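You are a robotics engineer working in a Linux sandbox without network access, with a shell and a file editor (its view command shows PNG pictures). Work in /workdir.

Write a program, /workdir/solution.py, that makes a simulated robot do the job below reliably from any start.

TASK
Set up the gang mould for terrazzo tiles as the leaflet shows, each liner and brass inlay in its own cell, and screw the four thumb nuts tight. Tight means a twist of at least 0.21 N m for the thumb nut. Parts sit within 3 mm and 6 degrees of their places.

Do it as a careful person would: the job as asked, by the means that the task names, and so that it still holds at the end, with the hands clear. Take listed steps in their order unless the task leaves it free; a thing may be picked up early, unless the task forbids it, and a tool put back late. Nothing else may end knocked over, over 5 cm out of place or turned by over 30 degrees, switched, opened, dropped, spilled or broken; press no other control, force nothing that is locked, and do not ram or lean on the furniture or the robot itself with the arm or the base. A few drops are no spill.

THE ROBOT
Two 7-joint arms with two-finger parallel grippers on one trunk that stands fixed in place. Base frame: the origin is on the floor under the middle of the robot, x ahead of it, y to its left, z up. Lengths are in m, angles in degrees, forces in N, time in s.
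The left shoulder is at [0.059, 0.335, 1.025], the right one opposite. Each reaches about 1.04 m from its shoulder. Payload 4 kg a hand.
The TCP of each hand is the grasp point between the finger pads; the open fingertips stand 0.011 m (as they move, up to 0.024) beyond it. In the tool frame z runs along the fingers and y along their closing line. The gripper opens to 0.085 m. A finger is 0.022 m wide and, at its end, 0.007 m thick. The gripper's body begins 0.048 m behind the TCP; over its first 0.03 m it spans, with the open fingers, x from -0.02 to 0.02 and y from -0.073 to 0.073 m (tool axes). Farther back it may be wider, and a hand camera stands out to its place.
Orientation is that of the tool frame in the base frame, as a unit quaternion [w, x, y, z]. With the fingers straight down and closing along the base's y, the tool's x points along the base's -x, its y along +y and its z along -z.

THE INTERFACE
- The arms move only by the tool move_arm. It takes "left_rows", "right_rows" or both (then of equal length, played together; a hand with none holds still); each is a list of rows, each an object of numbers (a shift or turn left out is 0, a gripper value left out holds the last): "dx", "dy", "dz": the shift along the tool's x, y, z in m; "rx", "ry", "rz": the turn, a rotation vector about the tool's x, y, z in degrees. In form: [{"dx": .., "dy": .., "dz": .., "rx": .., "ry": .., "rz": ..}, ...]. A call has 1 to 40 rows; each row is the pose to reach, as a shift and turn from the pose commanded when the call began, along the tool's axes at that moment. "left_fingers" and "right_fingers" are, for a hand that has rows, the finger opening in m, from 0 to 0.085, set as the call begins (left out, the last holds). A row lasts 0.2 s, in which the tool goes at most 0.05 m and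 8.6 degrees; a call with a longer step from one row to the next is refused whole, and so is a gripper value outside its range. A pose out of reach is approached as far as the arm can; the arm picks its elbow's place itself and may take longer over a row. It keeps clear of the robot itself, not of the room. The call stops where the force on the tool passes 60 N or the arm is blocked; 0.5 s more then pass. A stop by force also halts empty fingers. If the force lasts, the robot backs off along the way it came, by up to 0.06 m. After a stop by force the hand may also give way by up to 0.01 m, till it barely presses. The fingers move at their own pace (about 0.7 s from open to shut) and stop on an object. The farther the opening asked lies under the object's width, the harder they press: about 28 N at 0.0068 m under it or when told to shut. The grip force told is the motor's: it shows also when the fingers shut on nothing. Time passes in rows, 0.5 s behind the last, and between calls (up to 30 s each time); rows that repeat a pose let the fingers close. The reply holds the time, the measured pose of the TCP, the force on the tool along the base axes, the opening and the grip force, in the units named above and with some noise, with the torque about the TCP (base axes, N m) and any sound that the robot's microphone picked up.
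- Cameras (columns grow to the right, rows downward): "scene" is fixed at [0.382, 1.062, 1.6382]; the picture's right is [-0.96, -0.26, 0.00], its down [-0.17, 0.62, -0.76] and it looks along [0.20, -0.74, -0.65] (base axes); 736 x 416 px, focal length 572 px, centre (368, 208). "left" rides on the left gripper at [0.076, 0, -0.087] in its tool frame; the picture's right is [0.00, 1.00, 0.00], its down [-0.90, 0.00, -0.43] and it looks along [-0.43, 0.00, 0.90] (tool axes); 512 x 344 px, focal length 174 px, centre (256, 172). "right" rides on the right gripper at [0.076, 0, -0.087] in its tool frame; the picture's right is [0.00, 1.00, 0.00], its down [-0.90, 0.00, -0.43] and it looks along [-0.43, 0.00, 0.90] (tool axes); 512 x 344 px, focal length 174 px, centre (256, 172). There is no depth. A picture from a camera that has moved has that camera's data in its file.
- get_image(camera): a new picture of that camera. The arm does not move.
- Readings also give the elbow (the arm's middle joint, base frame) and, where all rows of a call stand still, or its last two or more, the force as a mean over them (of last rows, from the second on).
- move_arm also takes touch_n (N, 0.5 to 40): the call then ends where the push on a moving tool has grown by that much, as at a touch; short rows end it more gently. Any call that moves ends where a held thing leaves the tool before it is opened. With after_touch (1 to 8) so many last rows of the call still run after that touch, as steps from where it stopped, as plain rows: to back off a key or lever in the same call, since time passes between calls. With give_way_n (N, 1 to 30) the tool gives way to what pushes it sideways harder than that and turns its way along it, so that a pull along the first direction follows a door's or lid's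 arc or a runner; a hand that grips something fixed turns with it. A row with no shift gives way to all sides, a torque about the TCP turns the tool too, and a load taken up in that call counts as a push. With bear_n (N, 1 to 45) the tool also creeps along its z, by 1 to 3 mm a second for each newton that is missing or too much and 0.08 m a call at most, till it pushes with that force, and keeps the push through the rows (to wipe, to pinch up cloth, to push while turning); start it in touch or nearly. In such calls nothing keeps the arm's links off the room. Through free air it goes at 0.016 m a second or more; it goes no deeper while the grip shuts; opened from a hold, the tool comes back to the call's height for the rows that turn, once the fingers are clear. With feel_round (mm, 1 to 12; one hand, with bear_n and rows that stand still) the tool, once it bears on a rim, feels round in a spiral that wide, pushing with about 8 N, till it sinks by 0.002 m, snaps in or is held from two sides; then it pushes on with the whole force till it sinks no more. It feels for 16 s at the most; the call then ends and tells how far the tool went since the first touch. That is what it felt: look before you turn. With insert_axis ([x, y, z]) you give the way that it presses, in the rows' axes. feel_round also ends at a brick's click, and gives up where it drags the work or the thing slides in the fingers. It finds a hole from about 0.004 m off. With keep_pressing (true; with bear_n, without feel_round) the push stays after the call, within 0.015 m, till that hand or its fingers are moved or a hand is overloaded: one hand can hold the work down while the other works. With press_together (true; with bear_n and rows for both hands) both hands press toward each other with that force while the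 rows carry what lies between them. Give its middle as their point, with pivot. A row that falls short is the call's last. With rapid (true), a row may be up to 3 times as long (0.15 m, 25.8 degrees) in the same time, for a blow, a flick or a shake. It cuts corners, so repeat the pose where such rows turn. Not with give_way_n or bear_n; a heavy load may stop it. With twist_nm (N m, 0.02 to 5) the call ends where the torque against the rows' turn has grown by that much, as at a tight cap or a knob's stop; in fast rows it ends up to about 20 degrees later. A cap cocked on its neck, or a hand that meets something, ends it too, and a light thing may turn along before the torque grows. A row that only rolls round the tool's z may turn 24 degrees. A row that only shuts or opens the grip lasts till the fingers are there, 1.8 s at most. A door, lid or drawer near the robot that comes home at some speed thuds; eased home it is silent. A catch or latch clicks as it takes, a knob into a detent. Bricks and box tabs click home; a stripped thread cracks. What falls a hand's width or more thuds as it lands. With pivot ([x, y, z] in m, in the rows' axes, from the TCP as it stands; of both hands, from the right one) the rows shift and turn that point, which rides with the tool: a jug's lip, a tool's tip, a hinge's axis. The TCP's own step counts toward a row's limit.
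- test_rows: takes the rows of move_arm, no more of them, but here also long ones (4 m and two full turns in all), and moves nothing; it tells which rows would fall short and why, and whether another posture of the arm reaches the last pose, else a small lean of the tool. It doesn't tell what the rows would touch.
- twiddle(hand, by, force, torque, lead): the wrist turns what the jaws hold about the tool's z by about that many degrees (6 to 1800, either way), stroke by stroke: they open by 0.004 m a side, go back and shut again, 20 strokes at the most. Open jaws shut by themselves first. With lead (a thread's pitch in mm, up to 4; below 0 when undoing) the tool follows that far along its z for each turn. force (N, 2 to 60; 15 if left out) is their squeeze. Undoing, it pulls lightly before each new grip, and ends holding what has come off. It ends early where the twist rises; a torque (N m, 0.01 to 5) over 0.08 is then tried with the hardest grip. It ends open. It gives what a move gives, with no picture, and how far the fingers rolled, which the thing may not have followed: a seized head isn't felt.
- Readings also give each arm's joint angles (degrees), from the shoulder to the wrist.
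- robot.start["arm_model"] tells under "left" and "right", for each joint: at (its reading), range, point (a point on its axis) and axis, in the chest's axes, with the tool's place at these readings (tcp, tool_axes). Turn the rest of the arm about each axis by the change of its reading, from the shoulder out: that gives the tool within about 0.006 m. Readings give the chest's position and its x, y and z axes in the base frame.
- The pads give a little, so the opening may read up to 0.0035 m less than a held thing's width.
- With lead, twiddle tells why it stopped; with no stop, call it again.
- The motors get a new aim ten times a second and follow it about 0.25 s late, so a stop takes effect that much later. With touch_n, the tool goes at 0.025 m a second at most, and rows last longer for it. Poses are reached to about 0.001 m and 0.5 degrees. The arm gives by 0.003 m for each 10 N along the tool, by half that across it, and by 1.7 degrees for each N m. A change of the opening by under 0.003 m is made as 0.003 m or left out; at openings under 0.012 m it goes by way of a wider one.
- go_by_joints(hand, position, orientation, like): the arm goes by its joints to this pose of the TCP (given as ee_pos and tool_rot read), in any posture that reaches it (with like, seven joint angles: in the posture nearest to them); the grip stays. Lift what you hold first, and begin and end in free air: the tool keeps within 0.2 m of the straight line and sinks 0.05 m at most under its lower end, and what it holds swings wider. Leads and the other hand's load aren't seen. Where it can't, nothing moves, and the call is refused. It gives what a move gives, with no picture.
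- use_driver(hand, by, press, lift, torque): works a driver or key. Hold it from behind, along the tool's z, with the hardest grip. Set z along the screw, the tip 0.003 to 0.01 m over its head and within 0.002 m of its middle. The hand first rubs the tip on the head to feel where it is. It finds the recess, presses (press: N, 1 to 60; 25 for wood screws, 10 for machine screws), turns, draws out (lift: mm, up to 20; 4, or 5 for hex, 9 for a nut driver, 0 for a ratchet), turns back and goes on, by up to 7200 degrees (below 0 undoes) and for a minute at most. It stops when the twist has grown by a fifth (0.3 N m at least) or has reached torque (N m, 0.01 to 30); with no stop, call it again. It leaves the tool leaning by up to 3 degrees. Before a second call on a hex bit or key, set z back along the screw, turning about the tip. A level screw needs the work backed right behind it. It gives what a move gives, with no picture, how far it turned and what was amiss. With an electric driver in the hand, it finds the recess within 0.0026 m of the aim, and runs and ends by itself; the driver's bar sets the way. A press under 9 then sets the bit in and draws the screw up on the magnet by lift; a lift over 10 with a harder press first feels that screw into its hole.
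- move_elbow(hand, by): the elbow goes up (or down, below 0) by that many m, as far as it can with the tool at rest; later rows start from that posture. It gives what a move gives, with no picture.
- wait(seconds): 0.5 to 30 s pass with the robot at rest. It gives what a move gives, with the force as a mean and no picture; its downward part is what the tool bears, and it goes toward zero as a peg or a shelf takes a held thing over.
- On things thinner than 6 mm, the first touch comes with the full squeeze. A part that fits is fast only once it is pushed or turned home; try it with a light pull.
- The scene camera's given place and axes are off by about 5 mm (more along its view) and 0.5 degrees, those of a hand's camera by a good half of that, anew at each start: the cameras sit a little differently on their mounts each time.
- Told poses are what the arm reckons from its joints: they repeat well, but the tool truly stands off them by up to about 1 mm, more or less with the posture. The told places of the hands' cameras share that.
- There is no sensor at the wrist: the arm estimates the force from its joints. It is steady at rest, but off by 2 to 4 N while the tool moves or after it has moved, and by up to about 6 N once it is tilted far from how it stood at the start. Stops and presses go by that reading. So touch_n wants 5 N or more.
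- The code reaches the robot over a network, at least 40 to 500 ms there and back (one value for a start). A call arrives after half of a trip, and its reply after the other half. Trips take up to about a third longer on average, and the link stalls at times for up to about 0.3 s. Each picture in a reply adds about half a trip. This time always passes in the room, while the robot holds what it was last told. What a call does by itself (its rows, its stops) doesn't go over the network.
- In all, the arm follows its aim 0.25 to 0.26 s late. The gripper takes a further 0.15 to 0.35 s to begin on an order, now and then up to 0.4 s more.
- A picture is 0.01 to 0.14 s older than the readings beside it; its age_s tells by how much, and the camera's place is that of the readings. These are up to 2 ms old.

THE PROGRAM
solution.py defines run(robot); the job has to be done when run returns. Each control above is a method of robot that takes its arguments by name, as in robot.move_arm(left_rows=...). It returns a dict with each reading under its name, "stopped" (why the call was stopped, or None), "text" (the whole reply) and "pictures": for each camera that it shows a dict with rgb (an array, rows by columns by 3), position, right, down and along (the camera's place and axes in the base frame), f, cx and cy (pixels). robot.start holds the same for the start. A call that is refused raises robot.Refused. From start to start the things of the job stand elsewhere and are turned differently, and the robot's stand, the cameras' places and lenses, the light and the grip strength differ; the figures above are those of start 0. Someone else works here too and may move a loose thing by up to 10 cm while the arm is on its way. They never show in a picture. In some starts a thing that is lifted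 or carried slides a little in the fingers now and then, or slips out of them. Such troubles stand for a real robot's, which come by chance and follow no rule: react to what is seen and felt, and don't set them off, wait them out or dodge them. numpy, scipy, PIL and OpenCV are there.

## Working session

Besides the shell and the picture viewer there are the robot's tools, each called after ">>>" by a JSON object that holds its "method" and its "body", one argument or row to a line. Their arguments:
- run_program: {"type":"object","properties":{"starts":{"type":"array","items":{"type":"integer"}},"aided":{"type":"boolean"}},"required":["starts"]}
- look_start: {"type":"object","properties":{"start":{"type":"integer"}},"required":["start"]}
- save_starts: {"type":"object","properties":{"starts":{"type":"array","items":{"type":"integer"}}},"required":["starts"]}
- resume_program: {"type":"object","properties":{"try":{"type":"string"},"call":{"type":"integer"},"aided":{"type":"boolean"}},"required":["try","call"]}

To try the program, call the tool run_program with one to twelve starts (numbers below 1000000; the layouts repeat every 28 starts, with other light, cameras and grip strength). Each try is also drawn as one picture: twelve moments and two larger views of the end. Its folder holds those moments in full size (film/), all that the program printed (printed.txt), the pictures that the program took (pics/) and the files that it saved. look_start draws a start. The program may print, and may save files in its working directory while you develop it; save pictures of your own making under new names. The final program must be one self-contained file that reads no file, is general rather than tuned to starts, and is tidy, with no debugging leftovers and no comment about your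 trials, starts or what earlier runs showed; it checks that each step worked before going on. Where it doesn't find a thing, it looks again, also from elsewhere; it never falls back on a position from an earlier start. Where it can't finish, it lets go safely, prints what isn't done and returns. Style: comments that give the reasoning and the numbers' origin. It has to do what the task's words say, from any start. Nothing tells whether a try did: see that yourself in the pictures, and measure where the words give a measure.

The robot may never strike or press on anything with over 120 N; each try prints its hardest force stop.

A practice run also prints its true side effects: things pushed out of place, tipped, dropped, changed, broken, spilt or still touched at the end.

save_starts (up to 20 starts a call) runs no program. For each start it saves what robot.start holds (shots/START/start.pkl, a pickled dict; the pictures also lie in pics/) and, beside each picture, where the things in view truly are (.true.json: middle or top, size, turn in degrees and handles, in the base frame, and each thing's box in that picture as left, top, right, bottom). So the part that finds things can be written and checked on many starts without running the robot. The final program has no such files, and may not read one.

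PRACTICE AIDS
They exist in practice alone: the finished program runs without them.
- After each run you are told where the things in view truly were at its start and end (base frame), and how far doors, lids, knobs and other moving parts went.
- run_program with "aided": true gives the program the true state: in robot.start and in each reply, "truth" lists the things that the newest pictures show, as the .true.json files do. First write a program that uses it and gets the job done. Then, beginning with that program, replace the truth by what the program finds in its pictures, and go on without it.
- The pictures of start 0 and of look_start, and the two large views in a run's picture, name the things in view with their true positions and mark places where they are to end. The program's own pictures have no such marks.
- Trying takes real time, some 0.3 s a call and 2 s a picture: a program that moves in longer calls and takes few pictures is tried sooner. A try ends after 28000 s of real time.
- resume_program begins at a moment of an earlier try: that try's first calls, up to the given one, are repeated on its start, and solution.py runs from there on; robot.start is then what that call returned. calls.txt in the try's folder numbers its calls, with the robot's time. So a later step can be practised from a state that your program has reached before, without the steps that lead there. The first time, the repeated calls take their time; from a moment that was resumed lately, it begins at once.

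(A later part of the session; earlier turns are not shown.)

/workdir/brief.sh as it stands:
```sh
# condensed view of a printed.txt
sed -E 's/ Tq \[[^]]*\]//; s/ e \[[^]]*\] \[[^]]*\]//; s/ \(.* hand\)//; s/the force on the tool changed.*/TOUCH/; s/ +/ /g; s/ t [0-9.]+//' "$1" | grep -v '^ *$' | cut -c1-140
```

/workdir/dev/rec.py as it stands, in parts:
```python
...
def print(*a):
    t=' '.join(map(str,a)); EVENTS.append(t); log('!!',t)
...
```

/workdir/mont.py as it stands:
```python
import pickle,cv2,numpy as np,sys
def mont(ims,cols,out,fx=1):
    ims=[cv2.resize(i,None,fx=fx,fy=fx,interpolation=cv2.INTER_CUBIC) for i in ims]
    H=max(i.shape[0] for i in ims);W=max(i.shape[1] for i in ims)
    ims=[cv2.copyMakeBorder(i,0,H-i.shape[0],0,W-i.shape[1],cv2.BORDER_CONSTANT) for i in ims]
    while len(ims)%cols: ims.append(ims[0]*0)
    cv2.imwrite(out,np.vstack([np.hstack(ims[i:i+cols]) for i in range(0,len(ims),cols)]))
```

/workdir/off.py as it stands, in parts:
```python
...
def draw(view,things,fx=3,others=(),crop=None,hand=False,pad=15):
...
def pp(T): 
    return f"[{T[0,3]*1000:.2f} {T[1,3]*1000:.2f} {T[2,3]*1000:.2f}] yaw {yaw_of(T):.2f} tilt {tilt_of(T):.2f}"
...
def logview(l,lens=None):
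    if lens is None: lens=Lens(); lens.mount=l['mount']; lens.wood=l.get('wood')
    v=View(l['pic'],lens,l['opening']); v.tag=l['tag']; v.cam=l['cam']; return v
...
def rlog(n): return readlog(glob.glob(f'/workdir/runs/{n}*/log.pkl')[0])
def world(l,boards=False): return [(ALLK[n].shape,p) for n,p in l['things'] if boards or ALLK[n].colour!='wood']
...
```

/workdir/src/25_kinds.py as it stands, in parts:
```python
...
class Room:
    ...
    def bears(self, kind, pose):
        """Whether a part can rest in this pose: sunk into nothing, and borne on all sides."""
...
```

>>> {"method": "run_program", "body": {
  "starts": [0,1,2,3,7,8],
  "aided": true
}}

```text
start 0: the program ran to its end; ended at 2091 s after 825 calls; force stops 0; side effects: none; picture: runs/023_start0/film.png
truly, at the start (base frame, m): gang mould base middle [0.754, 0.025, 0.767], turned -89.0 degrees; slotted side middle [0.689, 0.262, 0.771], turned 2.0 degrees; clamp strap middle [0.684, 0.434, 0.761], turned 2.0 degrees; slotted side middle [0.688, 0.319, 0.771], turned 2.0 degrees; clamp strap middle [0.686, 0.377, 0.761], turned 2.0 degrees; divider middle [0.585, -0.195, 0.77], turned -90.0 degrees; divider middle [0.635, -0.195, 0.77], turned -90.0 degrees; divider middle [0.685, -0.195, 0.77], turned -90.0 degrees; divider middle [0.735, -0.195, 0.77], turned -90.0 degrees; divider middle [0.785, -0.195, 0.77], turned -90.0 degrees; round inlay middle [0.765, -0.284, 0.758], turned -90.0 degrees; red liner middle [0.531, -0.081, 0.755], turned 14.0 degrees; square inlay middle [0.536, -0.179, 0.755], turned -13.0 degrees; blue liner middle [0.574, 0.166, 0.756], turned -86.0 degrees; green liner middle [0.61, -0.07, 0.755], turned -14.0 degrees; hexagon inlay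 middle [0.814, -0.287, 0.758], turned -91.0 degrees
truly, at the end (base frame, m): gang mould base middle [0.743, 0.04, 0.767], turned -84.0 degrees; slotted side middle [0.793, 0.045, 0.765], turned 96.0 degrees; clamp strap middle [0.693, 0.034, 0.783], turned -84.0 degrees; slotted side middle [0.693, 0.034, 0.765], turned -84.0 degrees; clamp strap middle [0.793, 0.046, 0.783], turned -84.0 degrees; divider middle [0.73, 0.155, 0.772], turned -174.0 degrees; divider middle [0.736, 0.097, 0.772], turned -174.0 degrees; divider middle [0.75, -0.018, 0.772], turned -174.0 degrees; divider middle [0.744, 0.04, 0.772], turned -173.0 degrees; divider middle [0.756, -0.076, 0.772], turned 6.0 degrees; round inlay middle [0.725, 0.126, 0.769], turned -54.0 degrees; red liner middle [0.733, 0.127, 0.758], turned -84.0 degrees; square inlay middle [0.731, 0.068, 0.769], turned 6.0 degrees; blue liner middle [0.74, 0.069, 0.758], turned -84.0 degrees; green liner middle [0.746, 0.011, 0.757], turned -84.0 degrees; hexagon inlay middle [0.745, -0.048, 0.769], turned -84.0 degrees
seats 20 tight 4 calls 825 cpu 95

start 1: the program ran to its end; ended at 1895 s after 850 calls; force stops 0; side effects: none; picture: runs/023_start1/film.png
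truly, at the start (base frame, m): gang mould base middle [0.745, 0.014, 0.767], turned -89.0 degrees; slotted side middle [0.685, 0.214, 0.771], turned 0.0 degrees; clamp strap middle [0.685, 0.386, 0.761], turned 0.0 degrees; slotted side middle [0.685, 0.271, 0.771], turned 0.0 degrees; clamp strap middle [0.685, 0.329, 0.761], turned 0.0 degrees; divider middle [0.585, -0.245, 0.77], turned -90.0 degrees; divider middle [0.635, -0.245, 0.77], turned -90.0 degrees; divider middle [0.685, -0.245, 0.77], turned -90.0 degrees; divider middle [0.735, -0.245, 0.77], turned -90.0 degrees; divider middle [0.785, -0.245, 0.77], turned -90.0 degrees; round inlay middle [0.566, -0.34, 0.758], turned -28.0 degrees; red liner middle [0.59, -0.044, 0.756], turned -90.0 degrees; square inlay middle [0.626, -0.333, 0.758], turned -78.0 degrees; blue liner middle [0.617, 0.1, 0.756], turned -19.0 degrees; green liner middle [0.602, -0.135, 0.755], turned 75.0 degrees; hexagon inlay middle [0.735, -0.349, 0.758], turned 159.0 degrees
truly, at the end (base frame, m): gang mould base middle [0.732, -0.01, 0.767], turned -94.0 degrees; slotted side middle [0.782, -0.013, 0.765], turned 86.0 degrees; clamp strap middle [0.782, -0.013, 0.783], turned -94.0 degrees; slotted side middle [0.682, -0.007, 0.765], turned -94.0 degrees; clamp strap middle [0.683, -0.006, 0.783], turned -94.0 degrees; divider middle [0.741, 0.106, 0.772], turned -3.0 degrees; divider middle [0.729, -0.068, 0.772], turned 177.0 degrees; divider middle [0.733, -0.01, 0.772], turned 177.0 degrees; divider middle [0.737, 0.048, 0.772], turned 177.0 degrees; divider middle [0.725, -0.126, 0.772], turned -3.0 degrees; round inlay middle [0.73, 0.077, 0.769], turned -110.0 degrees; red liner middle [0.738, 0.077, 0.758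], turned -93.0 degrees; square inlay middle [0.727, 0.02, 0.769], turned 177.0 degrees; blue liner middle [0.734, 0.019, 0.758], turned -94.0 degrees; green liner middle [0.73, -0.039, 0.757], turned -94.0 degrees; hexagon inlay middle [0.719, -0.096, 0.769], turned 86.0 degrees
seats 20 tight 4 calls 850 cpu 81
298 s: stopped in row 3 (left hand): the held thing left the tool; the commanded pose is now the measured one

start 2: the program crashed; ended at 1664 s after 706 calls; force stops 0; side effects: gang nut3 is still touched; picture: runs/023_start2/film.png
truly, at the start (base frame, m): gang mould base middle [0.747, 0.001, 0.767], turned -95.0 degrees; slotted side middle [0.712, 0.209, 0.771], turned -1.0 degrees; clamp strap middle [0.715, 0.381, 0.761], turned -1.0 degrees; slotted side middle [0.713, 0.266, 0.771], turned -1.0 degrees; clamp strap middle [0.714, 0.324, 0.761], turned -1.0 degrees; divider middle [0.585, -0.245, 0.77], turned -90.0 degrees; divider middle [0.635, -0.245, 0.77], turned -90.0 degrees; divider middle [0.685, -0.245, 0.77], turned -90.0 degrees; divider middle [0.735, -0.245, 0.77], turned -90.0 degrees; divider middle [0.785, -0.245, 0.77], turned -90.0 degrees; round inlay middle [0.606, -0.329, 0.758], turned -143.0 degrees; red liner middle [0.568, -0.057, 0.756], turned 71.0 degrees; square inlay middle [0.536, -0.27, 0.755], turned 1.0 degrees; blue liner middle [0.572, 0.106, 0.756], turned -86.0 degrees; green liner middle [0.587, -0.128, 0.755], turned -86.0 degrees; hexagon inlay middle [0.685, -0.334, 0.758], turned -90.0 degrees
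truly, at the end (base frame, m): gang mould base middle [0.747, -0.365, 0.767], turned -120.0 degrees; slotted side middle [0.705, -0.34, 0.765], turned -120.0 degrees; clamp strap middle [0.791, -0.39, 0.783], turned -120.0 degrees; slotted side middle [0.791, -0.391, 0.765], turned 59.0 degrees; clamp strap middle [0.705, -0.34, 0.783], turned -120.0 degrees; divider middle [0.806, -0.265, 0.772], turned -31.0 degrees; divider middle [0.748, -0.365, 0.772], turned 149.0 degrees; divider middle [0.718, -0.414, 0.772], turned 149.0 degrees; divider middle [0.777, -0.314, 0.772], turned 149.0 degrees; divider middle [0.688, -0.465, 0.772], turned -31.0 degrees; round inlay middle [0.784, -0.286, 0.769], turned 107.0 degrees; red liner middle [0.791, -0.29, 0.758], turned -120.0 degrees; square inlay middle [0.755, -0.335, 0.769], turned -31.0 degrees; blue liner middle [0.762, -0.34, 0.758], turned -121.0 degrees; green liner middle [0.733, -0.389, 0.757], turned -121.0 degrees; hexagon inlay middle [0.696, -0.435, 0.769], turned 119.0 degrees
Traceback (most recent call last):
  File "solution.py", line 2059, in run
    job.finish()
    ~~~~~~~~~~^^
  File "solution.py", line 1992, in finish
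    self.free_hands()
    ~~~~~~~~~~~~~~~^^
  File "solution.py", line 1952, in free_hands
    self.travel(self.hold.arm, within_reach(self.hold.arm.hand, aloft(tool, self.hold.load)))
    ~~~~~~~~~~~^^^^^^^^^^^^^^^^^^^^^^^^^^^^^^^^^^^^^^^^^^^^^^^^^^^^^^^^^^^^^^^^^^^^^^^^^^^^^^
  File "solution.py", line 1663, in travel
    check(arm.play(across + [end], fingers))
    ~~~~~^^^^^^^^^^^^^^^^^^^^^^^^^^^^^^^^^^^
  File "solution.py", line 1596, in check
    raise Trouble(stopped)
<run_path>.Trouble: stopped in row 2 (right hand): the arm was blocked; the commanded pose is now the measured one

start 3: the program ran to its end; ended at 1656 s after 731 calls; force stops 0; side effects: none; picture: runs/023_start3/film.png
truly, at the start (base frame, m): gang mould base middle [0.74, -0.057, 0.767], turned -92.0 degrees; slotted side middle [0.685, 0.164, 0.771], turned 0.0 degrees; clamp strap middle [0.685, 0.336, 0.761], turned 0.0 degrees; slotted side middle [0.685, 0.221, 0.771], turned 0.0 degrees; clamp strap middle [0.685, 0.279, 0.761], turned 0.0 degrees; divider middle [0.585, -0.295, 0.77], turned -90.0 degrees; divider middle [0.635, -0.295, 0.77], turned -90.0 degrees; divider middle [0.685, -0.295, 0.77], turned -90.0 degrees; divider middle [0.735, -0.295, 0.77], turned -90.0 degrees; divider middle [0.785, -0.295, 0.77], turned -90.0 degrees; round inlay middle [0.804, -0.414, 0.758], turned -140.0 degrees; red liner middle [0.588, -0.096, 0.756], turned -91.0 degrees; square inlay middle [0.605, -0.384, 0.758], turned -90.0 degrees; blue liner middle [0.55, 0.067, 0.756], turned 35.0 degrees; green liner middle [0.587, -0.174, 0.755], turned -91.0 degrees; hexagon inlay middle [0.531, -0.385, 0.755], turned 108.0 degrees
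truly, at the end (base frame, m): gang mould base middle [0.729, -0.081, 0.767], turned -95.0 degrees; slotted side middle [0.779, -0.085, 0.765], turned 85.0 degrees; clamp strap middle [0.678, -0.077, 0.783], turned -95.0 degrees; slotted side middle [0.679, -0.077, 0.765], turned -95.0 degrees; clamp strap middle [0.779, -0.084, 0.783], turned -95.0 degrees; divider middle [0.729, -0.081, 0.772], turned 176.0 degrees; divider middle [0.734, -0.023, 0.772], turned 176.0 degrees; divider middle [0.724, -0.139, 0.772], turned -4.0 degrees; divider middle [0.738, 0.035, 0.772], turned 176.0 degrees; divider middle [0.718, -0.197, 0.772], turned -4.0 degrees; round inlay middle [0.729, 0.007, 0.769], turned -145.0 degrees; red liner middle [0.736, 0.006, 0.758], turned -95.0 degrees; square inlay middle [0.724, -0.052, 0.769], turned 175.0 degrees; blue liner middle [0.731, -0.052, 0.758], turned -95.0 degrees; green liner middle [0.727, -0.11, 0.757], turned -95.0 degrees; hexagon inlay middle [0.714, -0.168, 0.769], turned 145.0 degrees
seats 17 tight 1 calls 731 cpu 81
225 s: stopped in row 3 (left hand): the held thing left the tool; the commanded pose is now the measured one
657 s: the hexagon inlay does not go in
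1480 s: the thumb nut 2 does not go in
1532 s: the mould is not where it was
1562 s: the mould is not where it was
1591 s: the mould is not where it was
1621 s: the mould is not where it was
1651 s: the mould is not where it was
GIVE UP the mould is not where it was

start 7: the program ran to its end; ended at 538 s after 305 calls; force stops 0; side effects: none; picture: runs/023_start7/film.png
truly, at the start (base frame, m): gang mould base middle [0.754, 0.145, 0.767], turned -89.0 degrees; slotted side middle [0.761, 0.595, 0.754], turned 176.0 degrees; clamp strap middle [0.678, 0.542, 0.761], turned -2.0 degrees; slotted side middle [0.674, 0.427, 0.771], turned -2.0 degrees; clamp strap middle [0.676, 0.485, 0.761], turned -2.0 degrees; divider middle [0.585, -0.095, 0.77], turned -90.0 degrees; divider middle [0.635, -0.095, 0.77], turned -90.0 degrees; divider middle [0.685, -0.095, 0.77], turned -90.0 degrees; divider middle [0.735, -0.095, 0.77], turned -90.0 degrees; divider middle [0.785, -0.095, 0.77], turned -90.0 degrees; round inlay middle [0.537, -0.151, 0.756], turned -118.0 degrees; red liner middle [0.525, 0.104, 0.753], turned 175.0 degrees; square inlay middle [0.586, -0.214, 0.758], turned 26.0 degrees; blue liner middle [0.571, 0.273, 0.756], turned -132.0 degrees; green liner middle [0.559, 0.014, 0.755], turned 177.0 degrees; hexagon inlay middle [0.685, -0.184, 0.758], turned -90.0 degrees
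truly, at the end (base frame, m): gang mould base middle [0.725, 0.156, 0.767], turned -89.0 degrees; slotted side middle [0.775, 0.157, 0.765], turned 91.0 degrees; clamp strap middle [0.678, 0.542, 0.761], turned -2.0 degrees; slotted side middle [0.675, 0.155, 0.765], turned -89.0 degrees; clamp strap middle [0.676, 0.485, 0.761], turned -2.0 degrees; divider middle [0.585, -0.095, 0.77], turned -90.0 degrees; divider middle [0.635, -0.095, 0.77], turned -90.0 degrees; divider middle [0.685, -0.095, 0.77], turned -90.0 degrees; divider middle [0.735, -0.095, 0.77], turned -90.0 degrees; divider middle [0.785, -0.095, 0.77], turned -90.0 degrees; round inlay middle [0.537, -0.151, 0.756], turned -118.0 degrees; red liner middle [0.723, 0.242, 0.758], turned -89.0 degrees; square inlay middle [0.586, -0.214, 0.758], turned 26.0 degrees; blue liner middle [0.725, 0.185, 0.758], turned -89.0 degrees; green liner middle [0.726, 0.127, 0.757], turned -89.0 degrees; hexagon inlay middle [0.685, -0.184, 0.758], turned -90.0 degrees
seats 5 tight 0 calls 305 cpu 47
273 s: the fingers did not close on the yellow liner
333 s: stopped in row 1 (left hand): the held thing left the tool; the commanded pose is now the measured one
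380 s: the fingers did not close on the yellow liner
433 s: the fingers did not close on the yellow liner
481 s: the fingers did not close on the yellow liner
531 s: the fingers did not close on the yellow liner
GIVE UP the fingers did not close on the yellow liner

start 8: the program ran to its end; ended at 1929 s after 894 calls; force stops 0; side effects: none; picture: runs/023_start8/film.png
truly, at the start (base frame, m): gang mould base middle [0.747, -0.073, 0.767], turned 95.0 degrees; slotted side middle [0.685, 0.164, 0.771], turned 0.0 degrees; clamp strap middle [0.685, 0.336, 0.761], turned 0.0 degrees; slotted side middle [0.685, 0.221, 0.771], turned 0.0 degrees; clamp strap middle [0.685, 0.279, 0.761], turned 0.0 degrees; divider middle [0.585, -0.295, 0.77], turned -90.0 degrees; divider middle [0.635, -0.295, 0.77], turned -90.0 degrees; divider middle [0.685, -0.295, 0.77], turned -90.0 degrees; divider middle [0.735, -0.295, 0.77], turned -90.0 degrees; divider middle [0.785, -0.295, 0.77], turned -90.0 degrees; round inlay middle [0.756, -0.397, 0.758], turned -7.0 degrees; red liner middle [0.523, -0.139, 0.753], turned -177.0 degrees; square inlay middle [0.593, -0.374, 0.758], turned 142.0 degrees; blue liner middle [0.561, 0.061, 0.756], turned 155.0 degrees; green liner middle [0.61, -0.178, 0.755], turned 14.0 degrees; hexagon inlay middle [0.838, -0.418, 0.755], turned -18.0 degrees
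truly, at the end (base frame, m): gang mould base middle [0.73, -0.084, 0.767], turned 88.0 degrees; slotted side middle [0.68, -0.083, 0.765], turned -92.0 degrees; clamp strap middle [0.781, -0.086, 0.783], turned 88.0 degrees; slotted side middle [0.781, -0.087, 0.765], turned 88.0 degrees; clamp strap middle [0.681, -0.083, 0.783], turned -92.0 degrees; divider middle [0.728, -0.142, 0.772], turned -2.0 degrees; divider middle [0.733, -0.026, 0.772], turned -2.0 degrees; divider middle [0.731, -0.085, 0.772], turned -2.0 degrees; divider middle [0.726, -0.2, 0.772], turned -2.0 degrees; divider middle [0.727, 0.075, 0.75], turned -13.0 degrees; round inlay middle [0.735, -0.172, 0.769], turned 66.0 degrees; red liner middle [0.727, -0.172, 0.758], turned 87.0 degrees; square inlay middle [0.738, -0.114, 0.769], turned 178.0 degrees; blue liner middle [0.73, -0.114, 0.758], turned 87.0 degrees; green liner middle [0.732, -0.055, 0.757], turned 88.0 degrees; hexagon inlay middle [0.741, 0.002, 0.769], turned -32.0 degrees
seats 20 tight 3 calls 894 cpu 74
251 s: stopped in row 4 (right hand): the held thing left the tool; the commanded pose is now the measured one
1752 s: the mould is not where it was
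1788 s: no way was found to bring the thumb nut 4
1822 s: the mould is not where it was
1855 s: the mould is not where it was
1888 s: the mould is not where it was
1924 s: the mould is not where it was
GIVE UP the mould is not where it was
```

```bash
cd /workdir; bash brief.sh runs/023_start0/trace.txt | grep -v 'look\|found' | sed -n '/plan strap, pin/,/checkpoint t17/p' | cut -c1-120; grep 'stroke ' runs/023_start0/trace.txt | sed -n 14,24p | cut -c1-220
```

```text
 plan strap, pin side left False 7.34 -0.0 30.2 6.0 6.0
 confirm strap 0.56 0.49 [ 0.56 0.93 0. 0. 0. -0. ]
gripped 30.2 l [685.4 377.1 781.6] F [0.1 0. 2.4] w 30.0 27.5 
 held 0.49 0.33 0.33 0.32 [-0.57 0.11 -0.04 0.01 0.06 -0.02]
set down 0.1 l [579.3 62.8 773.6] F [0.8 1. 3.1] w 30.0 28.0 
 plan strap, pin side left True 4.49 30.0 30.2 6.0 6.0
 confirm strap 0.49 0.2 [ 1.49 -0.44 0. 0. 0. 0.48]
gripped 30.2 l [576.7 77.4 776.1] F [-2.7 -1.3 2.6] w 30.0 27.0 
 held 0.52 0.35 0.35 0.35 [ 0.69 0.07 0.12 0.02 0.04 -0.24]
 mould 0.59 0.59 820 [ 1.92 -1.1 0.08 -0.02 -0.01 0.06]
down 8.0 l [790.5 59.9 814. ] F [-1.1 0.4 3. ] w 30.0 27.5 5: TOUCH
felt -0.4 [2.5 1.6] l [792. 61.1 805.6] F [-1.7 0.6 6.9] w 30.0 27.9 3: it sank and bears again, or is held from 
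 mould 0.52 0.52 1401 [-0.5 1.38 0.31 -0.02 -0.02 -0.31]
 seated strap, pin side 0.41 0.82 518 [-1.16 0.37 2.23 -0.19 0.39 0.26]
== checkpoint 14 call 331 cpu 87
 plan strap, plain side left True 0.83 5.0 30.2 6.0 6.0
 confirm strap 0.57 0.5 [0.76 1.25 0. 0. 0. 0.03]
gripped 30.2 l [682.6 433.4 780.2] F [0.9 0.5 2. ] w 30.0 27.5 
 held 0.63 0.42 0.42 0.38 [ 0.19 0.01 0.11 0.01 0.11 -0.09]
 mould 0.57 0.57 1363 [ 0.22 0.68 0.09 0.02 -0.01 0.11]
down 16.3 l [693.8 34.3 818.2] F [-0.6 0.4 1. ] w 30.0 28.0 9: TOUCH
felt 7.9 [0.2 2.9] l [693.9 37.2 809.8] F [-1.2 -0.3 5.5] w 30.0 27.9 3: it sank and bears again, or is held from 
felt 0.3 [-1.2 1.9] l [692.5 36.2 802.2] F [-3.4 0.3 7.3] w 30.0 28.0 3: it sank and bears again, or is held from 
 mould 0.54 0.46 2329 [ 0.08 -1.19 0.88 0.06 -0.07 0.11]
 seated strap, plain side 0.43 0.73 683 [-0.12 -0.34 0.8 0.09 -0.12 -0.01]
== checkpoint 15 call 350 cpu 88
 plan thumb nut 1 right True 1.11 15.0 30.0 6.0 6.0
 confirm thumb nut 0.7 0.61 [-0.27 -0.85 0. 0. 0. 0.07]
gripped 30.0 r [ 758. -477.1 769.9] F [ 0.3 -2.6 1.7] w 30.0 27.6 
 held 0.69 0.47 0.47 0.32 [ 0.59 -0.02 0.03 0.02 0. -0.05]
 mould 0.61 0.6 1989 [-1.98 1.61 0.02 -0.01 0.02 0.18]
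down 7.7 r [681.6 119.6 824.2] F [-0.6 -1.5 0.8] w 29.6 27.7 10: TOUCH
 mould 0.61 0.61 1919 [-0.08 0.24 -0. -0.01 0.03 -0.02]
 seated thumb nut 1 0.48 0.56 206 [-0.66 0.1 1.09 -0.05 -0.4 -2.66]
== checkpoint 16 call 366 cpu 88
 strokes left 120 0.0 -0.0 0.0 -158.55
 mould 0.46 0.45 2937 [ 1.05 -0.71 0.72 -0.02 0.02 -0.36]
stroke 0 120 c -0.3 0.4 w 29.6 l [683.9 120.6 815.6] F [-2.3 1.1 2.8] w 29.6 27.6 
stroke 1 240 c -0.1 -0.2 w 29.6 l [684.1 121. 815.5] F [-0.6 0.9 4.1] w 29.6 28.0 
stroke 2 360 c 0.2 0.3 w 29.6 l [683.8 120.4 814.6] F [-0.1 -1.4 2.6] w 29.6 27.8 
stroke 3 480 c -0.0 -0.0 w 29.6 l [683.9 120.8 814.6] F [ 3.4 -2.7 1.7] w 29.6 27.8 
stroke 4 600 c 0.1 0.0 w 29.6 l [684. 121.1 814.5] F [-0.2 0.4 3.8] w 29.6 27.8 
stroke 5 720 c -0.0 0.2 w 29.1 l [683.8 121.1 814.1] F [ 0.5 -0.3 0.8] w 29.1 27.4 
stroke 6 840 c 0.2 -0.1 w 29.1 l [684. 121.5 814.4] F [-0.2 0.9 1.9] w 29.1 27.4 
stroke 7 960 c -0.1 0.1 w 29.1 l [683.7 120.7 814.3] F [-0.1 0.5 4.7] w 29.1 28.2 
stroke 8 1080 c -0.0 -0.2 w 29.1 l [684. 121.6 813.8] F [-0.7 2. 0.6] w 29.1 27.4 
stroke 9 1200 c -0.1 0.1 w 29.1 l [683.7 120.6 814. ] F [0.5 0.2 2.8] w 29.1 28.2 
stroke 10 1320 c -0.1 -0.1 w 29.1 l [683.9 121.6 814.2] F [-0.2 0.4 3.4] w 29.1 27.5 
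stroke 11 1440 c -0.1 -0.2 w 29.1 l [684. 121.4 813.9] F [ 1.2 0.9 -0.3] w 29.1 27.8 
stroke 12 1560 c -0.1 0.3 w 29.1 l [683.6 121. 814.2] F [ 0. -0.2 1.4] w 29.1 27.6 
stroke 13 1680 c 0.2 0.0 w 29.1 l [683.7 121. 814.9] F [-0.2 0.5 3.3] w 29.1 27.4 
stroke 14 1800 c 0.2 -0.1 w 29.1 l [683.9 120.9 814.6] F [-0.8 0.8 2.7] w 29.1 27.6 
stroke 15 1920 c -0.2 0.0 w 29.1 l [683.8 121.1 814.2] F [ 1. -0.1 3.3] w 29.1 27.5 
stroke 16 2040 c 0.0 -0.2 w 29.1 l [684. 121.2 814.3] F [ 1.1 -0.9 3.2] w 29.1 27.9 
stroke 17 2160 c -0.1 0.1 w 28.8 l [683.8 121.1 814.1] F [ 0.4 -1.2 2.4] w 30.0 27.5 
stroke 18 2178 c 0.2 0.0 w 30.0 l [684. 121. 815.] F [ 0.7 0.6 -0.7] w 29.1 28.3 3: the torque grew by the amount asked;
stroke 19 2232 c -0.1 0.0 w 30.0 l [683.7 121.1 814.6] F [ 0.2 0.2 -0.3] w 29.1 27.6 10: the torque grew by the amount a
stroke 20 2352 c 0.5 0.2 w 30.0 l [683.6 119.6 814.3] F [-0.8 -1. 1.5] w 29.6 27.6 
stroke 21 2379 c -0.3 0.0 w 29.6 l [684.5 120.8 815.1] F [-0.4 1.8 0.6] w 29.6 27.8 6: the torque grew by the amount ask
stroke 22 2402 c 0.5 0.0 w 29.6 l [684. 121.1 814.8] F [ 0.4 1.8 -0.9] w 29.1 28.3 5: the torque grew by the amount aske
stroke 23 2424 c -0.4 0.0 w 29.6 l [683.8 121.1 814.5] F [ 1.6 1.2 -0.3] w 29.1 27.9 5: the torque grew by the amount as
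 mould 0.52 0.52 3180 [ 0.49 -0.24 0.67 -0.02 0.02 -0.02]
 seated thumb nut 1 0.52 0.57 199 [ -0.13 -0.22 1.07 0.09 0. -10.39]
== checkpoint t16 call 467 cpu 90
 plan thumb nut 2 right True 0.7 5.0 30.0 6.0 6.0
 confirm thumb nut 0.69 0.6 [-0.26 -0.06 0. 0. 0. 0.19]
gripped 30.0 r [ 684.1 -341.6 777.7] F [-0.5 -1.5 -1. ] w 30.0 27.5 
 held 0.86 0.58 0.58 0.58 [ 0.15 -0.03 0.02 0.06 0.02 -0.18]
 mould 0.63 0.63 1965 [-2.04 -0.26 0.16 0.01 -0.01 0.3 ]
down 7.6 r [703. -52.7 822.8] F [-2.5 -1.2 -0.3] w 30.0 27.6 8: TOUCH
 mould 0.63 0.63 2026 [-0.1 0.08 0.04 -0. -0.01 -0.05]
 seated thumb nut 2 0.56 0.62 204 [-0.04 -0.14 0.97 0.23 -0.11 -0.6 ]
== checkpoint 17 call 483 cpu 91
 strokes right 120 -0.0 5.0 0.0 -98.68
 mould 0.59 0.59 1934 [ 0.35 0.23 0.38 0.03 -0.02 0.07]
stroke 0 120 c -0.6 0.2 w 29.6 r [701.5 -50.5 815.1] F [-1.4 -2.2 -0.7] w 29.6 28.5 
stroke 1 240 c 0.2 -0.0 w 29.6 r [702.5 -51.1 815.1] F [ 0.1 -4.7 -0.6] w 29.6 27.9 
stroke 2 360 c -0.1 0.2 w 29.6 r [701.7 -50.7 815.9] F [-1.5 -1. 2.5] w 29.6 27.9 
stroke 3 480 c 0.1 0.0 w 29.6 r [701.3 -50.4 815. ] F [-0.2 -0.8 -0.1] w 29.6 28.1 
stroke 4 600 c 0.0 -0.0 w 29.6 r [701.2 -50.3 815.4] F [-0.6 -2.6 2.3] w 29.6 27.6 
stroke 5 720 c -0.2 -0.0 w 29.6 r [701.5 -50.6 815.1] F [ 0.2 -1.4 -0.4] w 29.6 28.1 
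stroke 6 840 c 0.1 -0.1 w 29.6 r [701.9 -50.7 815.3] F [ 0.2 -3.1 2.4] w 29.6 28.0 
stroke 7 960 c 0.1 0.2 w 29.6 r [702.1 -51.1 815.1] F [-0.4 -2.8 2.3] w 29.6 28.2 
stroke 8 1080 c -0.2 -0.2 w 29.6 r [701.3 -50.3 815.4] F [-1.8 -0.3 0.8] w 29.6 28.3 
stroke 9 1200 c 0.1 0.1 w 29.6 r [701.7 -50.7 815. ] F [-1. -4. 1.2] w 29.6 27.6 
stroke 10 1320 c 0.1 0.2 w 29.6 r [701.4 -50.6 815.5] F [-1.4 -0.6 1.7] w 29.6 27.6 
stroke 11 1440 c -0.0 -0.1 w 29.6 r [701.2 -50.3 815.7] F [-1. -2. 1.6] w 29.6 27.8 
stroke 12 1560 c 0.0 -0.1 w 29.6 r [701.3 -50.2 815.5] F [ 0.6 -0.7 1.6] w 29.6 27.6 
stroke 13 1680 c -0.3 -0.0 w 29.6 r [701.6 -50.6 815.5] F [ 0.4 -4.1 -0.8] w 29.6 27.8 
stroke 14 1800 c 0.2 0.2 w 29.6 r [701.6 -50.7 815.2] F [ 0.1 -3.6 0.1] w 29.6 28.1 
stroke 15 1920 c 0.1 -0.0 w 29.6 r [701.6 -50.6 815.5] F [ 0.5 -3. -1.3] w 29.6 27.8 
stroke 16 2040 c -0.0 0.1 w 29.6 r [701.1 -50.4 815.6] F [ 0.1 -2.8 1.2] w 29.6 28.0 
stroke 17 2146 c 0.2 0.0 w 29.6 r [701.2 -50.8 815.8] F [ 0.8 -1.3 1.5] w 29.6 27.7 16: the torque grew by the amount as
stroke 18 2162 c -0.8 0.0 w 30.0 r [702.2 -52.6 815.3] F [-0.9 -0.5 -0.3] w 28.8 27.5 3: the torque grew by the amount a
stroke 19 2178 c 0.7 0.0 w 30.0 r [702.2 -52.3 815.7] F [ 0.8 -1.3 -0.3] w 29.1 28.0 3: the torque grew by the amount as
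 mould 0.52 0.52 2027 [ 0.12 -0.09 0.41 -0. -0.01 0.38]
 seated thumb nut 2 0.6 0.66 198 [ -0.18 -0.67 -0.03 0.12 0. -10.48]
== checkpoint t17 call 567 cpu 91
stroke 13 1680 c 0.2 0.0 w 29.1 l [683.7 121.  814.9] e [-0.  -0.   1.2] [-0.01 -0.16 -0.33] F [-0.2  0.5  3.3] Tq [-0.28, -0.12, -0.02] w 29.1 27.4 t 1064.4  
stroke 14 1800 c 0.2 -0.1 w 29.1 l [683.9 120.9 814.6] e [0.1 0.1 0.9] [ 0.15 -0.17  0.15] F [-0.8  0.8  2.7] Tq [-0.35, -0.08, 0.1] w 29.1 27.6 t 1077.8  
stroke 15 1920 c -0.2 0.0 w 29.1 l [683.8 121.1 814.2] e [-0.   0.1  0.5] [-0.01 -0.16 -0.1 ] F [ 1.  -0.1  3.3] Tq [0.02, 0.24, -0.01] w 29.1 27.5 t 1090.6  
stroke 16 2040 c 0.0 -0.2 w 29.1 l [684.  121.2 814.3] e [0.2 0.2 0.6] [ 0.25  0.06 -0.33] F [ 1.1 -0.9  3.2] Tq [0.15, 0.08, 0.05] w 29.1 27.9 t 1102.9  
stroke 17 2160 c -0.1 0.1 w 28.8 l [683.8 121.1 814.1] e [-0.1  0.   0.4] [ 0.06 -0.25  0.15] F [ 0.4 -1.2  2.4] Tq [0.21, 0.14, 0.33] w 30.0 27.5 t 1114.8  
stroke 18 2178 c 0.2 0.0 w 30.0 l [684. 121. 815.] e [0. 0. 0.] [0. 0. 0.] F [ 0.7  0.6 -0.7] Tq [-0.36, -0.21, -0.03] w 29.1 28.3 t 1124.4  3 (left hand): the torque grew by the amount asked; the 
stroke 19 2232 c -0.1 0.0 w 30.0 l [683.7 121.1 814.6] e [0. 0. 0.] [0. 0. 0.] F [ 0.2  0.2 -0.3] Tq [-0.16, 0.08, 0.1] w 29.1 27.6 t 1132.6  10 (left hand): the torque grew by the amount asked; th 
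stroke 20 2352 c 0.5 0.2 w 30.0 l [683.6 119.6 814.3] e [-0.4 -1.   0.6] [ 0.15 -0.17  0.15] F [-0.8 -1.   1.5] Tq [-0.25, -0.01, 0.4] w 29.6 27.6 t 1144.4  
stroke 21 2379 c -0.3 0.0 w 29.6 l [684.5 120.8 815.1] e [0. 0. 0.] [0. 0. 0.] F [-0.4  1.8  0.6] Tq [-0.24, -0.32, 0.08] w 29.6 27.8 t 1154.8  6 (left hand): the torque grew by the amount asked; the 
stroke 22 2402 c 0.5 0.0 w 29.6 l [684.  121.1 814.8] e [0. 0. 0.] [0. 0. 0.] F [ 0.4  1.8 -0.9] Tq [-0.2, 0.01, -0.01] w 29.1 28.3 t 1162.2  5 (left hand): the torque grew by the amount asked; the 
stroke 23 2424 c -0.4 0.0 w 29.6 l [683.8 121.1 814.5] e [0. 0. 0.] [0. 0. 0.] F [ 1.6  1.2 -0.3] Tq [-0.04, 0.1, -0.21] w 29.1 27.9 t 1169.8  5 (left hand): the torque grew by the amount asked; the 
```

```bash
cd /workdir && cat > tr.sh <<'E'
# tr.sh RUN FROM TO : condensed trace without strokes
bash brief.sh runs/$1/trace.txt | grep -v 'found\|^stroke' | sed -n "/$2/,/$3/p" | sed -E 's/ F \[[^]]*\]//; s/: it sank and bears.*/ SANK/; s/ cpu.*//' | awk '/look/{printf "%s", $3 " "; next}{print}' | cut -c1-130
E
echo == 2; bash tr.sh 023_start2 'checkpoint t18' XXX | head -40; echo == 3;  bash tr.sh 023_start3 'checkpoint t16' XXX | head -40; echo == 8;  bash tr.sh 023_start8 'checkpoint t18' XXX | head -30
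```

```text
== 2
== checkpoint t18 call 660
 plan thumb nut 4 right True 0.92 10.0 30.0 6.0 6.0
663  confirm thumb nut 0.56 0.5 [-0.21 -1.75 0. 0. 0. -0.06]
gripped 30.0 r [ 759.1 -464.1 768.9] w 30.0 33.5 
671  held 0.55 0.37 0.23 0.23 [ 1.57 0.03 0.02 -0.02 -0. 0.04]
 mould 0.58 0.58 240 [-1.92 -0.5 -0. -0. 0. 0.02]
675  held 0.39 0.25 0.33 [-0.63 0.04 0.98 0.05 -0.2 -0.18]
 mould 0.54 0.59 179 [ 0.01 -0.97 0. -0. 0. -0.24]
down 15.1 r [762.6 -64.9 823.8] w 29.6 33.6 7: TOUCH
felt 13.3 [ 2.4 -2. ] r [764.9 -66.9 822. ] w 29.3 33.9 
felt 13.2 [ 2.1 -1.9] r [764.6 -66.8 821.9] w 29.3 34.0 3 SANK
felt 12.3 [ 2.4 -1.7] r [764.9 -66.6 821. ] w 29.3 33.6 
!! 1624 s: stopped in row 3: TOUCH
!! While setting a part aside: stopped in row 2: the arm was blocked; the commanded pose is now the measured one
!! 1633 s: stopped in row 11: the arm was blocked; the commanded pose is now the measured one
!! While setting a part aside: stopped in row 2: the arm was blocked; the commanded pose is now the measured one
!! 1640 s: stopped in row 2: the arm was blocked; the commanded pose is now the measured one
!! While setting a part aside: stopped in row 2: the arm was blocked; the commanded pose is now the measured one
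!! 1646 s: stopped in row 2: the arm was blocked; the commanded pose is now the measured one
!! While setting a part aside: stopped in row 1: the arm was blocked; the commanded pose is now the measured one
!! 1652 s: stopped in row 2: the arm was blocked; the commanded pose is now the measured one
!! While setting a part aside: stopped in row 1: the arm was blocked; the commanded pose is now the measured one
!! 1658 s: stopped in row 2: the arm was blocked; the commanded pose is now the measured one
!! GIVE UP stopped in row 2: the arm was blocked; the commanded pose is now the measured one
!! While setting a part aside: stopped in row 1: the arm was blocked; the commanded pose is now the measured one
== 3
== checkpoint t16 call 561
 plan thumb nut 2 right True 0.69 -0.0 30.0 6.0 6.0
564  confirm thumb nut 0.54 0.48 [-0.64 -1.41 0. 0. 0. 0.05]
gripped 30.0 r [ 686. -563.9 767.4] w 30.0 36.7 
572  held 0.48 0.34 0.3 0.34 [ 1.62 -0.09 0. 0.01 0.02 -0.03]
 mould 0.48 0.48 967 [-2.65 -0.04 -0.06 -0.01 0.02 0.08]
576  held 0.15 0.13 0.11 [ 0.55 0.01 0.44 0.02 -1.27 -0.07]
 mould 0.44 0.46 1032 [-2.87 0.46 -0.02 -0.01 0.01 0.03]
down 14.3 r [ 670.7 -163.6 822.3] w 28.9 36.6 5: TOUCH
felt 13.8 [0.6 2.2] r [ 670.5 -163.8 821.8] w 28.9 36.4 3 SANK
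felt 12.9 [1.2 2.1] r [ 671.1 -163.9 820.9] w 28.9 36.6 
felt 11.5 [0.8 2.2] r [ 670.7 -163.8 819.5] w 28.9 36.0 
584  held 0.13 0.12 0.12 [ 2.14 -0.01 0.58 0.02 -0.61 -0.06]
 mould 0.24 0.41 1206 [-6.27 -1.71 0.03 0. -0.01 0.38]
588  held 0.13 0.1 0.12 [-0.17 -0. 0.32 0.02 -1.16 -0.04]
 mould 0.17 0.27 1559 [ 3.15 -5.86 -0.03 -0. 0.01 0.19]
!! 1480 s: the thumb nut 2 does not go in
594  held 0.13 0.09 0.09 [ 0.24 -0. 0.02 0.01 -0.9 -0.04]
set down -0.6 r [ 606. -165.7 774.5] w 28.9 36.3 
603 605 607 609 611 613 616 618 620 622 624 626  mould 0.14 0.19 7723 [ 5.24 11.35 0.06 0. -0.02 -0.26]
!! 1532 s: the mould is not where it was
629 631 633 635 637 639 642 644 646 648 650 652  mould 0.14 0.19 7968 [-8.02 10.96 0.08 0. -0.02 -0.4 ]
!! 1562 s: the mould is not where it was
655 657 659 661 663 665 668 670 672 674 676 678  mould 0.15 0.19 8174 [-13.48 10.75 0.08 0. -0.01 -0.34]
!! 1591 s: the mould is not where it was
681 683 685 687 689 691 694 696 698 700 702 704  mould 0.14 0.19 7728 [ 4.9 11.21 0.02 -0. -0.02 -0.36]
!! 1621 s: the mould is not where it was
707 709 711 713 715 717 720 722 724 726 728 730  mould 0.14 0.18 8194 [-12.77 10.89 0.07 0. -0.01 -0.34]
!! 1651 s: the mould is not where it was
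!! GIVE UP the mould is not where it was
== 8
== checkpoint t18 call 743
 plan thumb nut 4 right True 0.84 5.0 30.0 4.0 6.0
745  confirm thumb nut 0.52 0.45 [ 0.26 -2.72 0. 0. 0. 0.52]
gripped 30.0 r [ 754.3 -504.2 767.9] w 30.0 19.4 
753  held 0.69 0.47 0.46 0.46 [ 0.86 0.01 0.01 0.03 0.01 -0.05]
 mould 0.13 0.3 1895 [-6.93 -4.15 -0.08 0.02 0.01 0.2 ]
down 3.2 r [676.9 34.3 814.5] w 30.0 20.2 
759  mould 0.11 0.18 2566 [-11.46 -8.39 0.03 -0.02 -0. 0.03]
!! 1752 s: the mould is not where it was
762 764 766 768 770 772 775 779 781 783 785 787  mould 0.24 0.24 7453 [ 0.71 -1. 0.01 0.01 -0.01 -0.17]
790 792 794 796 798 800 803 805 807 809 811 813  mould 0.13 0.15 11028 [-0.93 0.18 0.06 -0. -0.05 0.04]
!! 1822 s: the mould is not where it was
816 818 820 822 824 826 829 831 833 835 837 839  mould 0.13 0.16 11228 [-10.85 -15.63 -0.12 0. 0. -0.03]
!! 1855 s: the mould is not where it was
842 844 846 848 850 852 855 857 859 861 863 865  mould 0.13 0.16 11219 [ -9.84 -15.44 -0.1 0.01 -0. -0.1 ]
!! 1888 s: the mould is not where it was
868 870 872 874 876 878 883 885 887 889 891 893  mould 0.13 0.15 11236 [ -9.73 -15.16 0.02 0.02 -0. -0.1 ]
!! 1924 s: the mould is not where it was
!! GIVE UP the mould is not where it was
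```

```bash
cd /workdir && python3 - <<'E'
from off import *
ims=[]
for r,cs in (('023_start2',(671,675)),('023_start3',(572,576)),('023_start8',(745,753))):
    L=rlog(r)
    for c in cs:
        i=[k for k,l in enumerate(L) if l['n']==c][0]
        ims.append(draw(logview(L[i]),world(L[min(i+1,len(L)-1)]),2))
    for l in L[-60:]:
        t=[t for t in (l['truth'] or []) if 'base' in t['name']]
        if t and cs[0]-130<l['n']<cs[1]+20: print(r,l['n'],l['t'],t[0].get('middle'),t[0].get('turn_deg',t[0].get('turned')),pp([p for n,p in l['things'] if n=='base'][0]))
print(L[-1]['truth'][0])
mont(ims,2,'v/a.png',0.75)
E
```

```text
023_start2 556 1286.8 None None [713.66 17.59 740.00] yaw -87.15 tilt 1.79
023_start2 558 1290.7 None None [713.74 17.56 740.00] yaw -87.15 tilt 2.53
023_start2 566 1306.7 None None [713.74 17.56 740.00] yaw -87.15 tilt 2.53
023_start2 571 1313.9 None None [716.00 17.61 740.00] yaw -86.53 tilt 3.58
023_start2 574 1322.3 None None [715.43 17.44 740.00] yaw -87.17 tilt 5.06
023_start2 660 1549.3 None None [713.32 17.16 740.00] yaw -87.34 tilt 7.15
023_start2 663 1556.8 None None [713.49 16.82 740.00] yaw -87.24 tilt 10.10
023_start2 671 1572.4 None None [713.49 16.82 740.00] yaw -87.24 tilt 10.10
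023_start2 675 1577.8 None None [712.90 18.71 740.00] yaw -87.22 tilt 14.25
023_start8 762 1759.1 None None [732.97 -84.95 740.00] yaw 88.50 tilt 14.79
023_start8 764 1761.1 None None [732.97 -84.95 740.00] yaw 88.50 tilt 14.79
023_start8 766 1763.2 None None [732.97 -84.95 740.00] yaw 88.50 tilt 14.79
023_start8 768 1765.1 None None [732.97 -84.95 740.00] yaw 88.50 tilt 14.79
023_start8 770 1767.1 None None [732.97 -84.95 740.00] yaw 88.50 tilt 14.79
023_start8 772 1768.8 None None [732.97 -84.95 740.00] yaw 88.50 tilt 14.79
{'name': 'gang mould base', 'centre': [0.73, -0.084, 0.767], 'size': [0.28, 0.15, 0.055], 'yaw': 88.0, 'tilt': 0, 'foot_top_z': [0.74, 0.795]}
```

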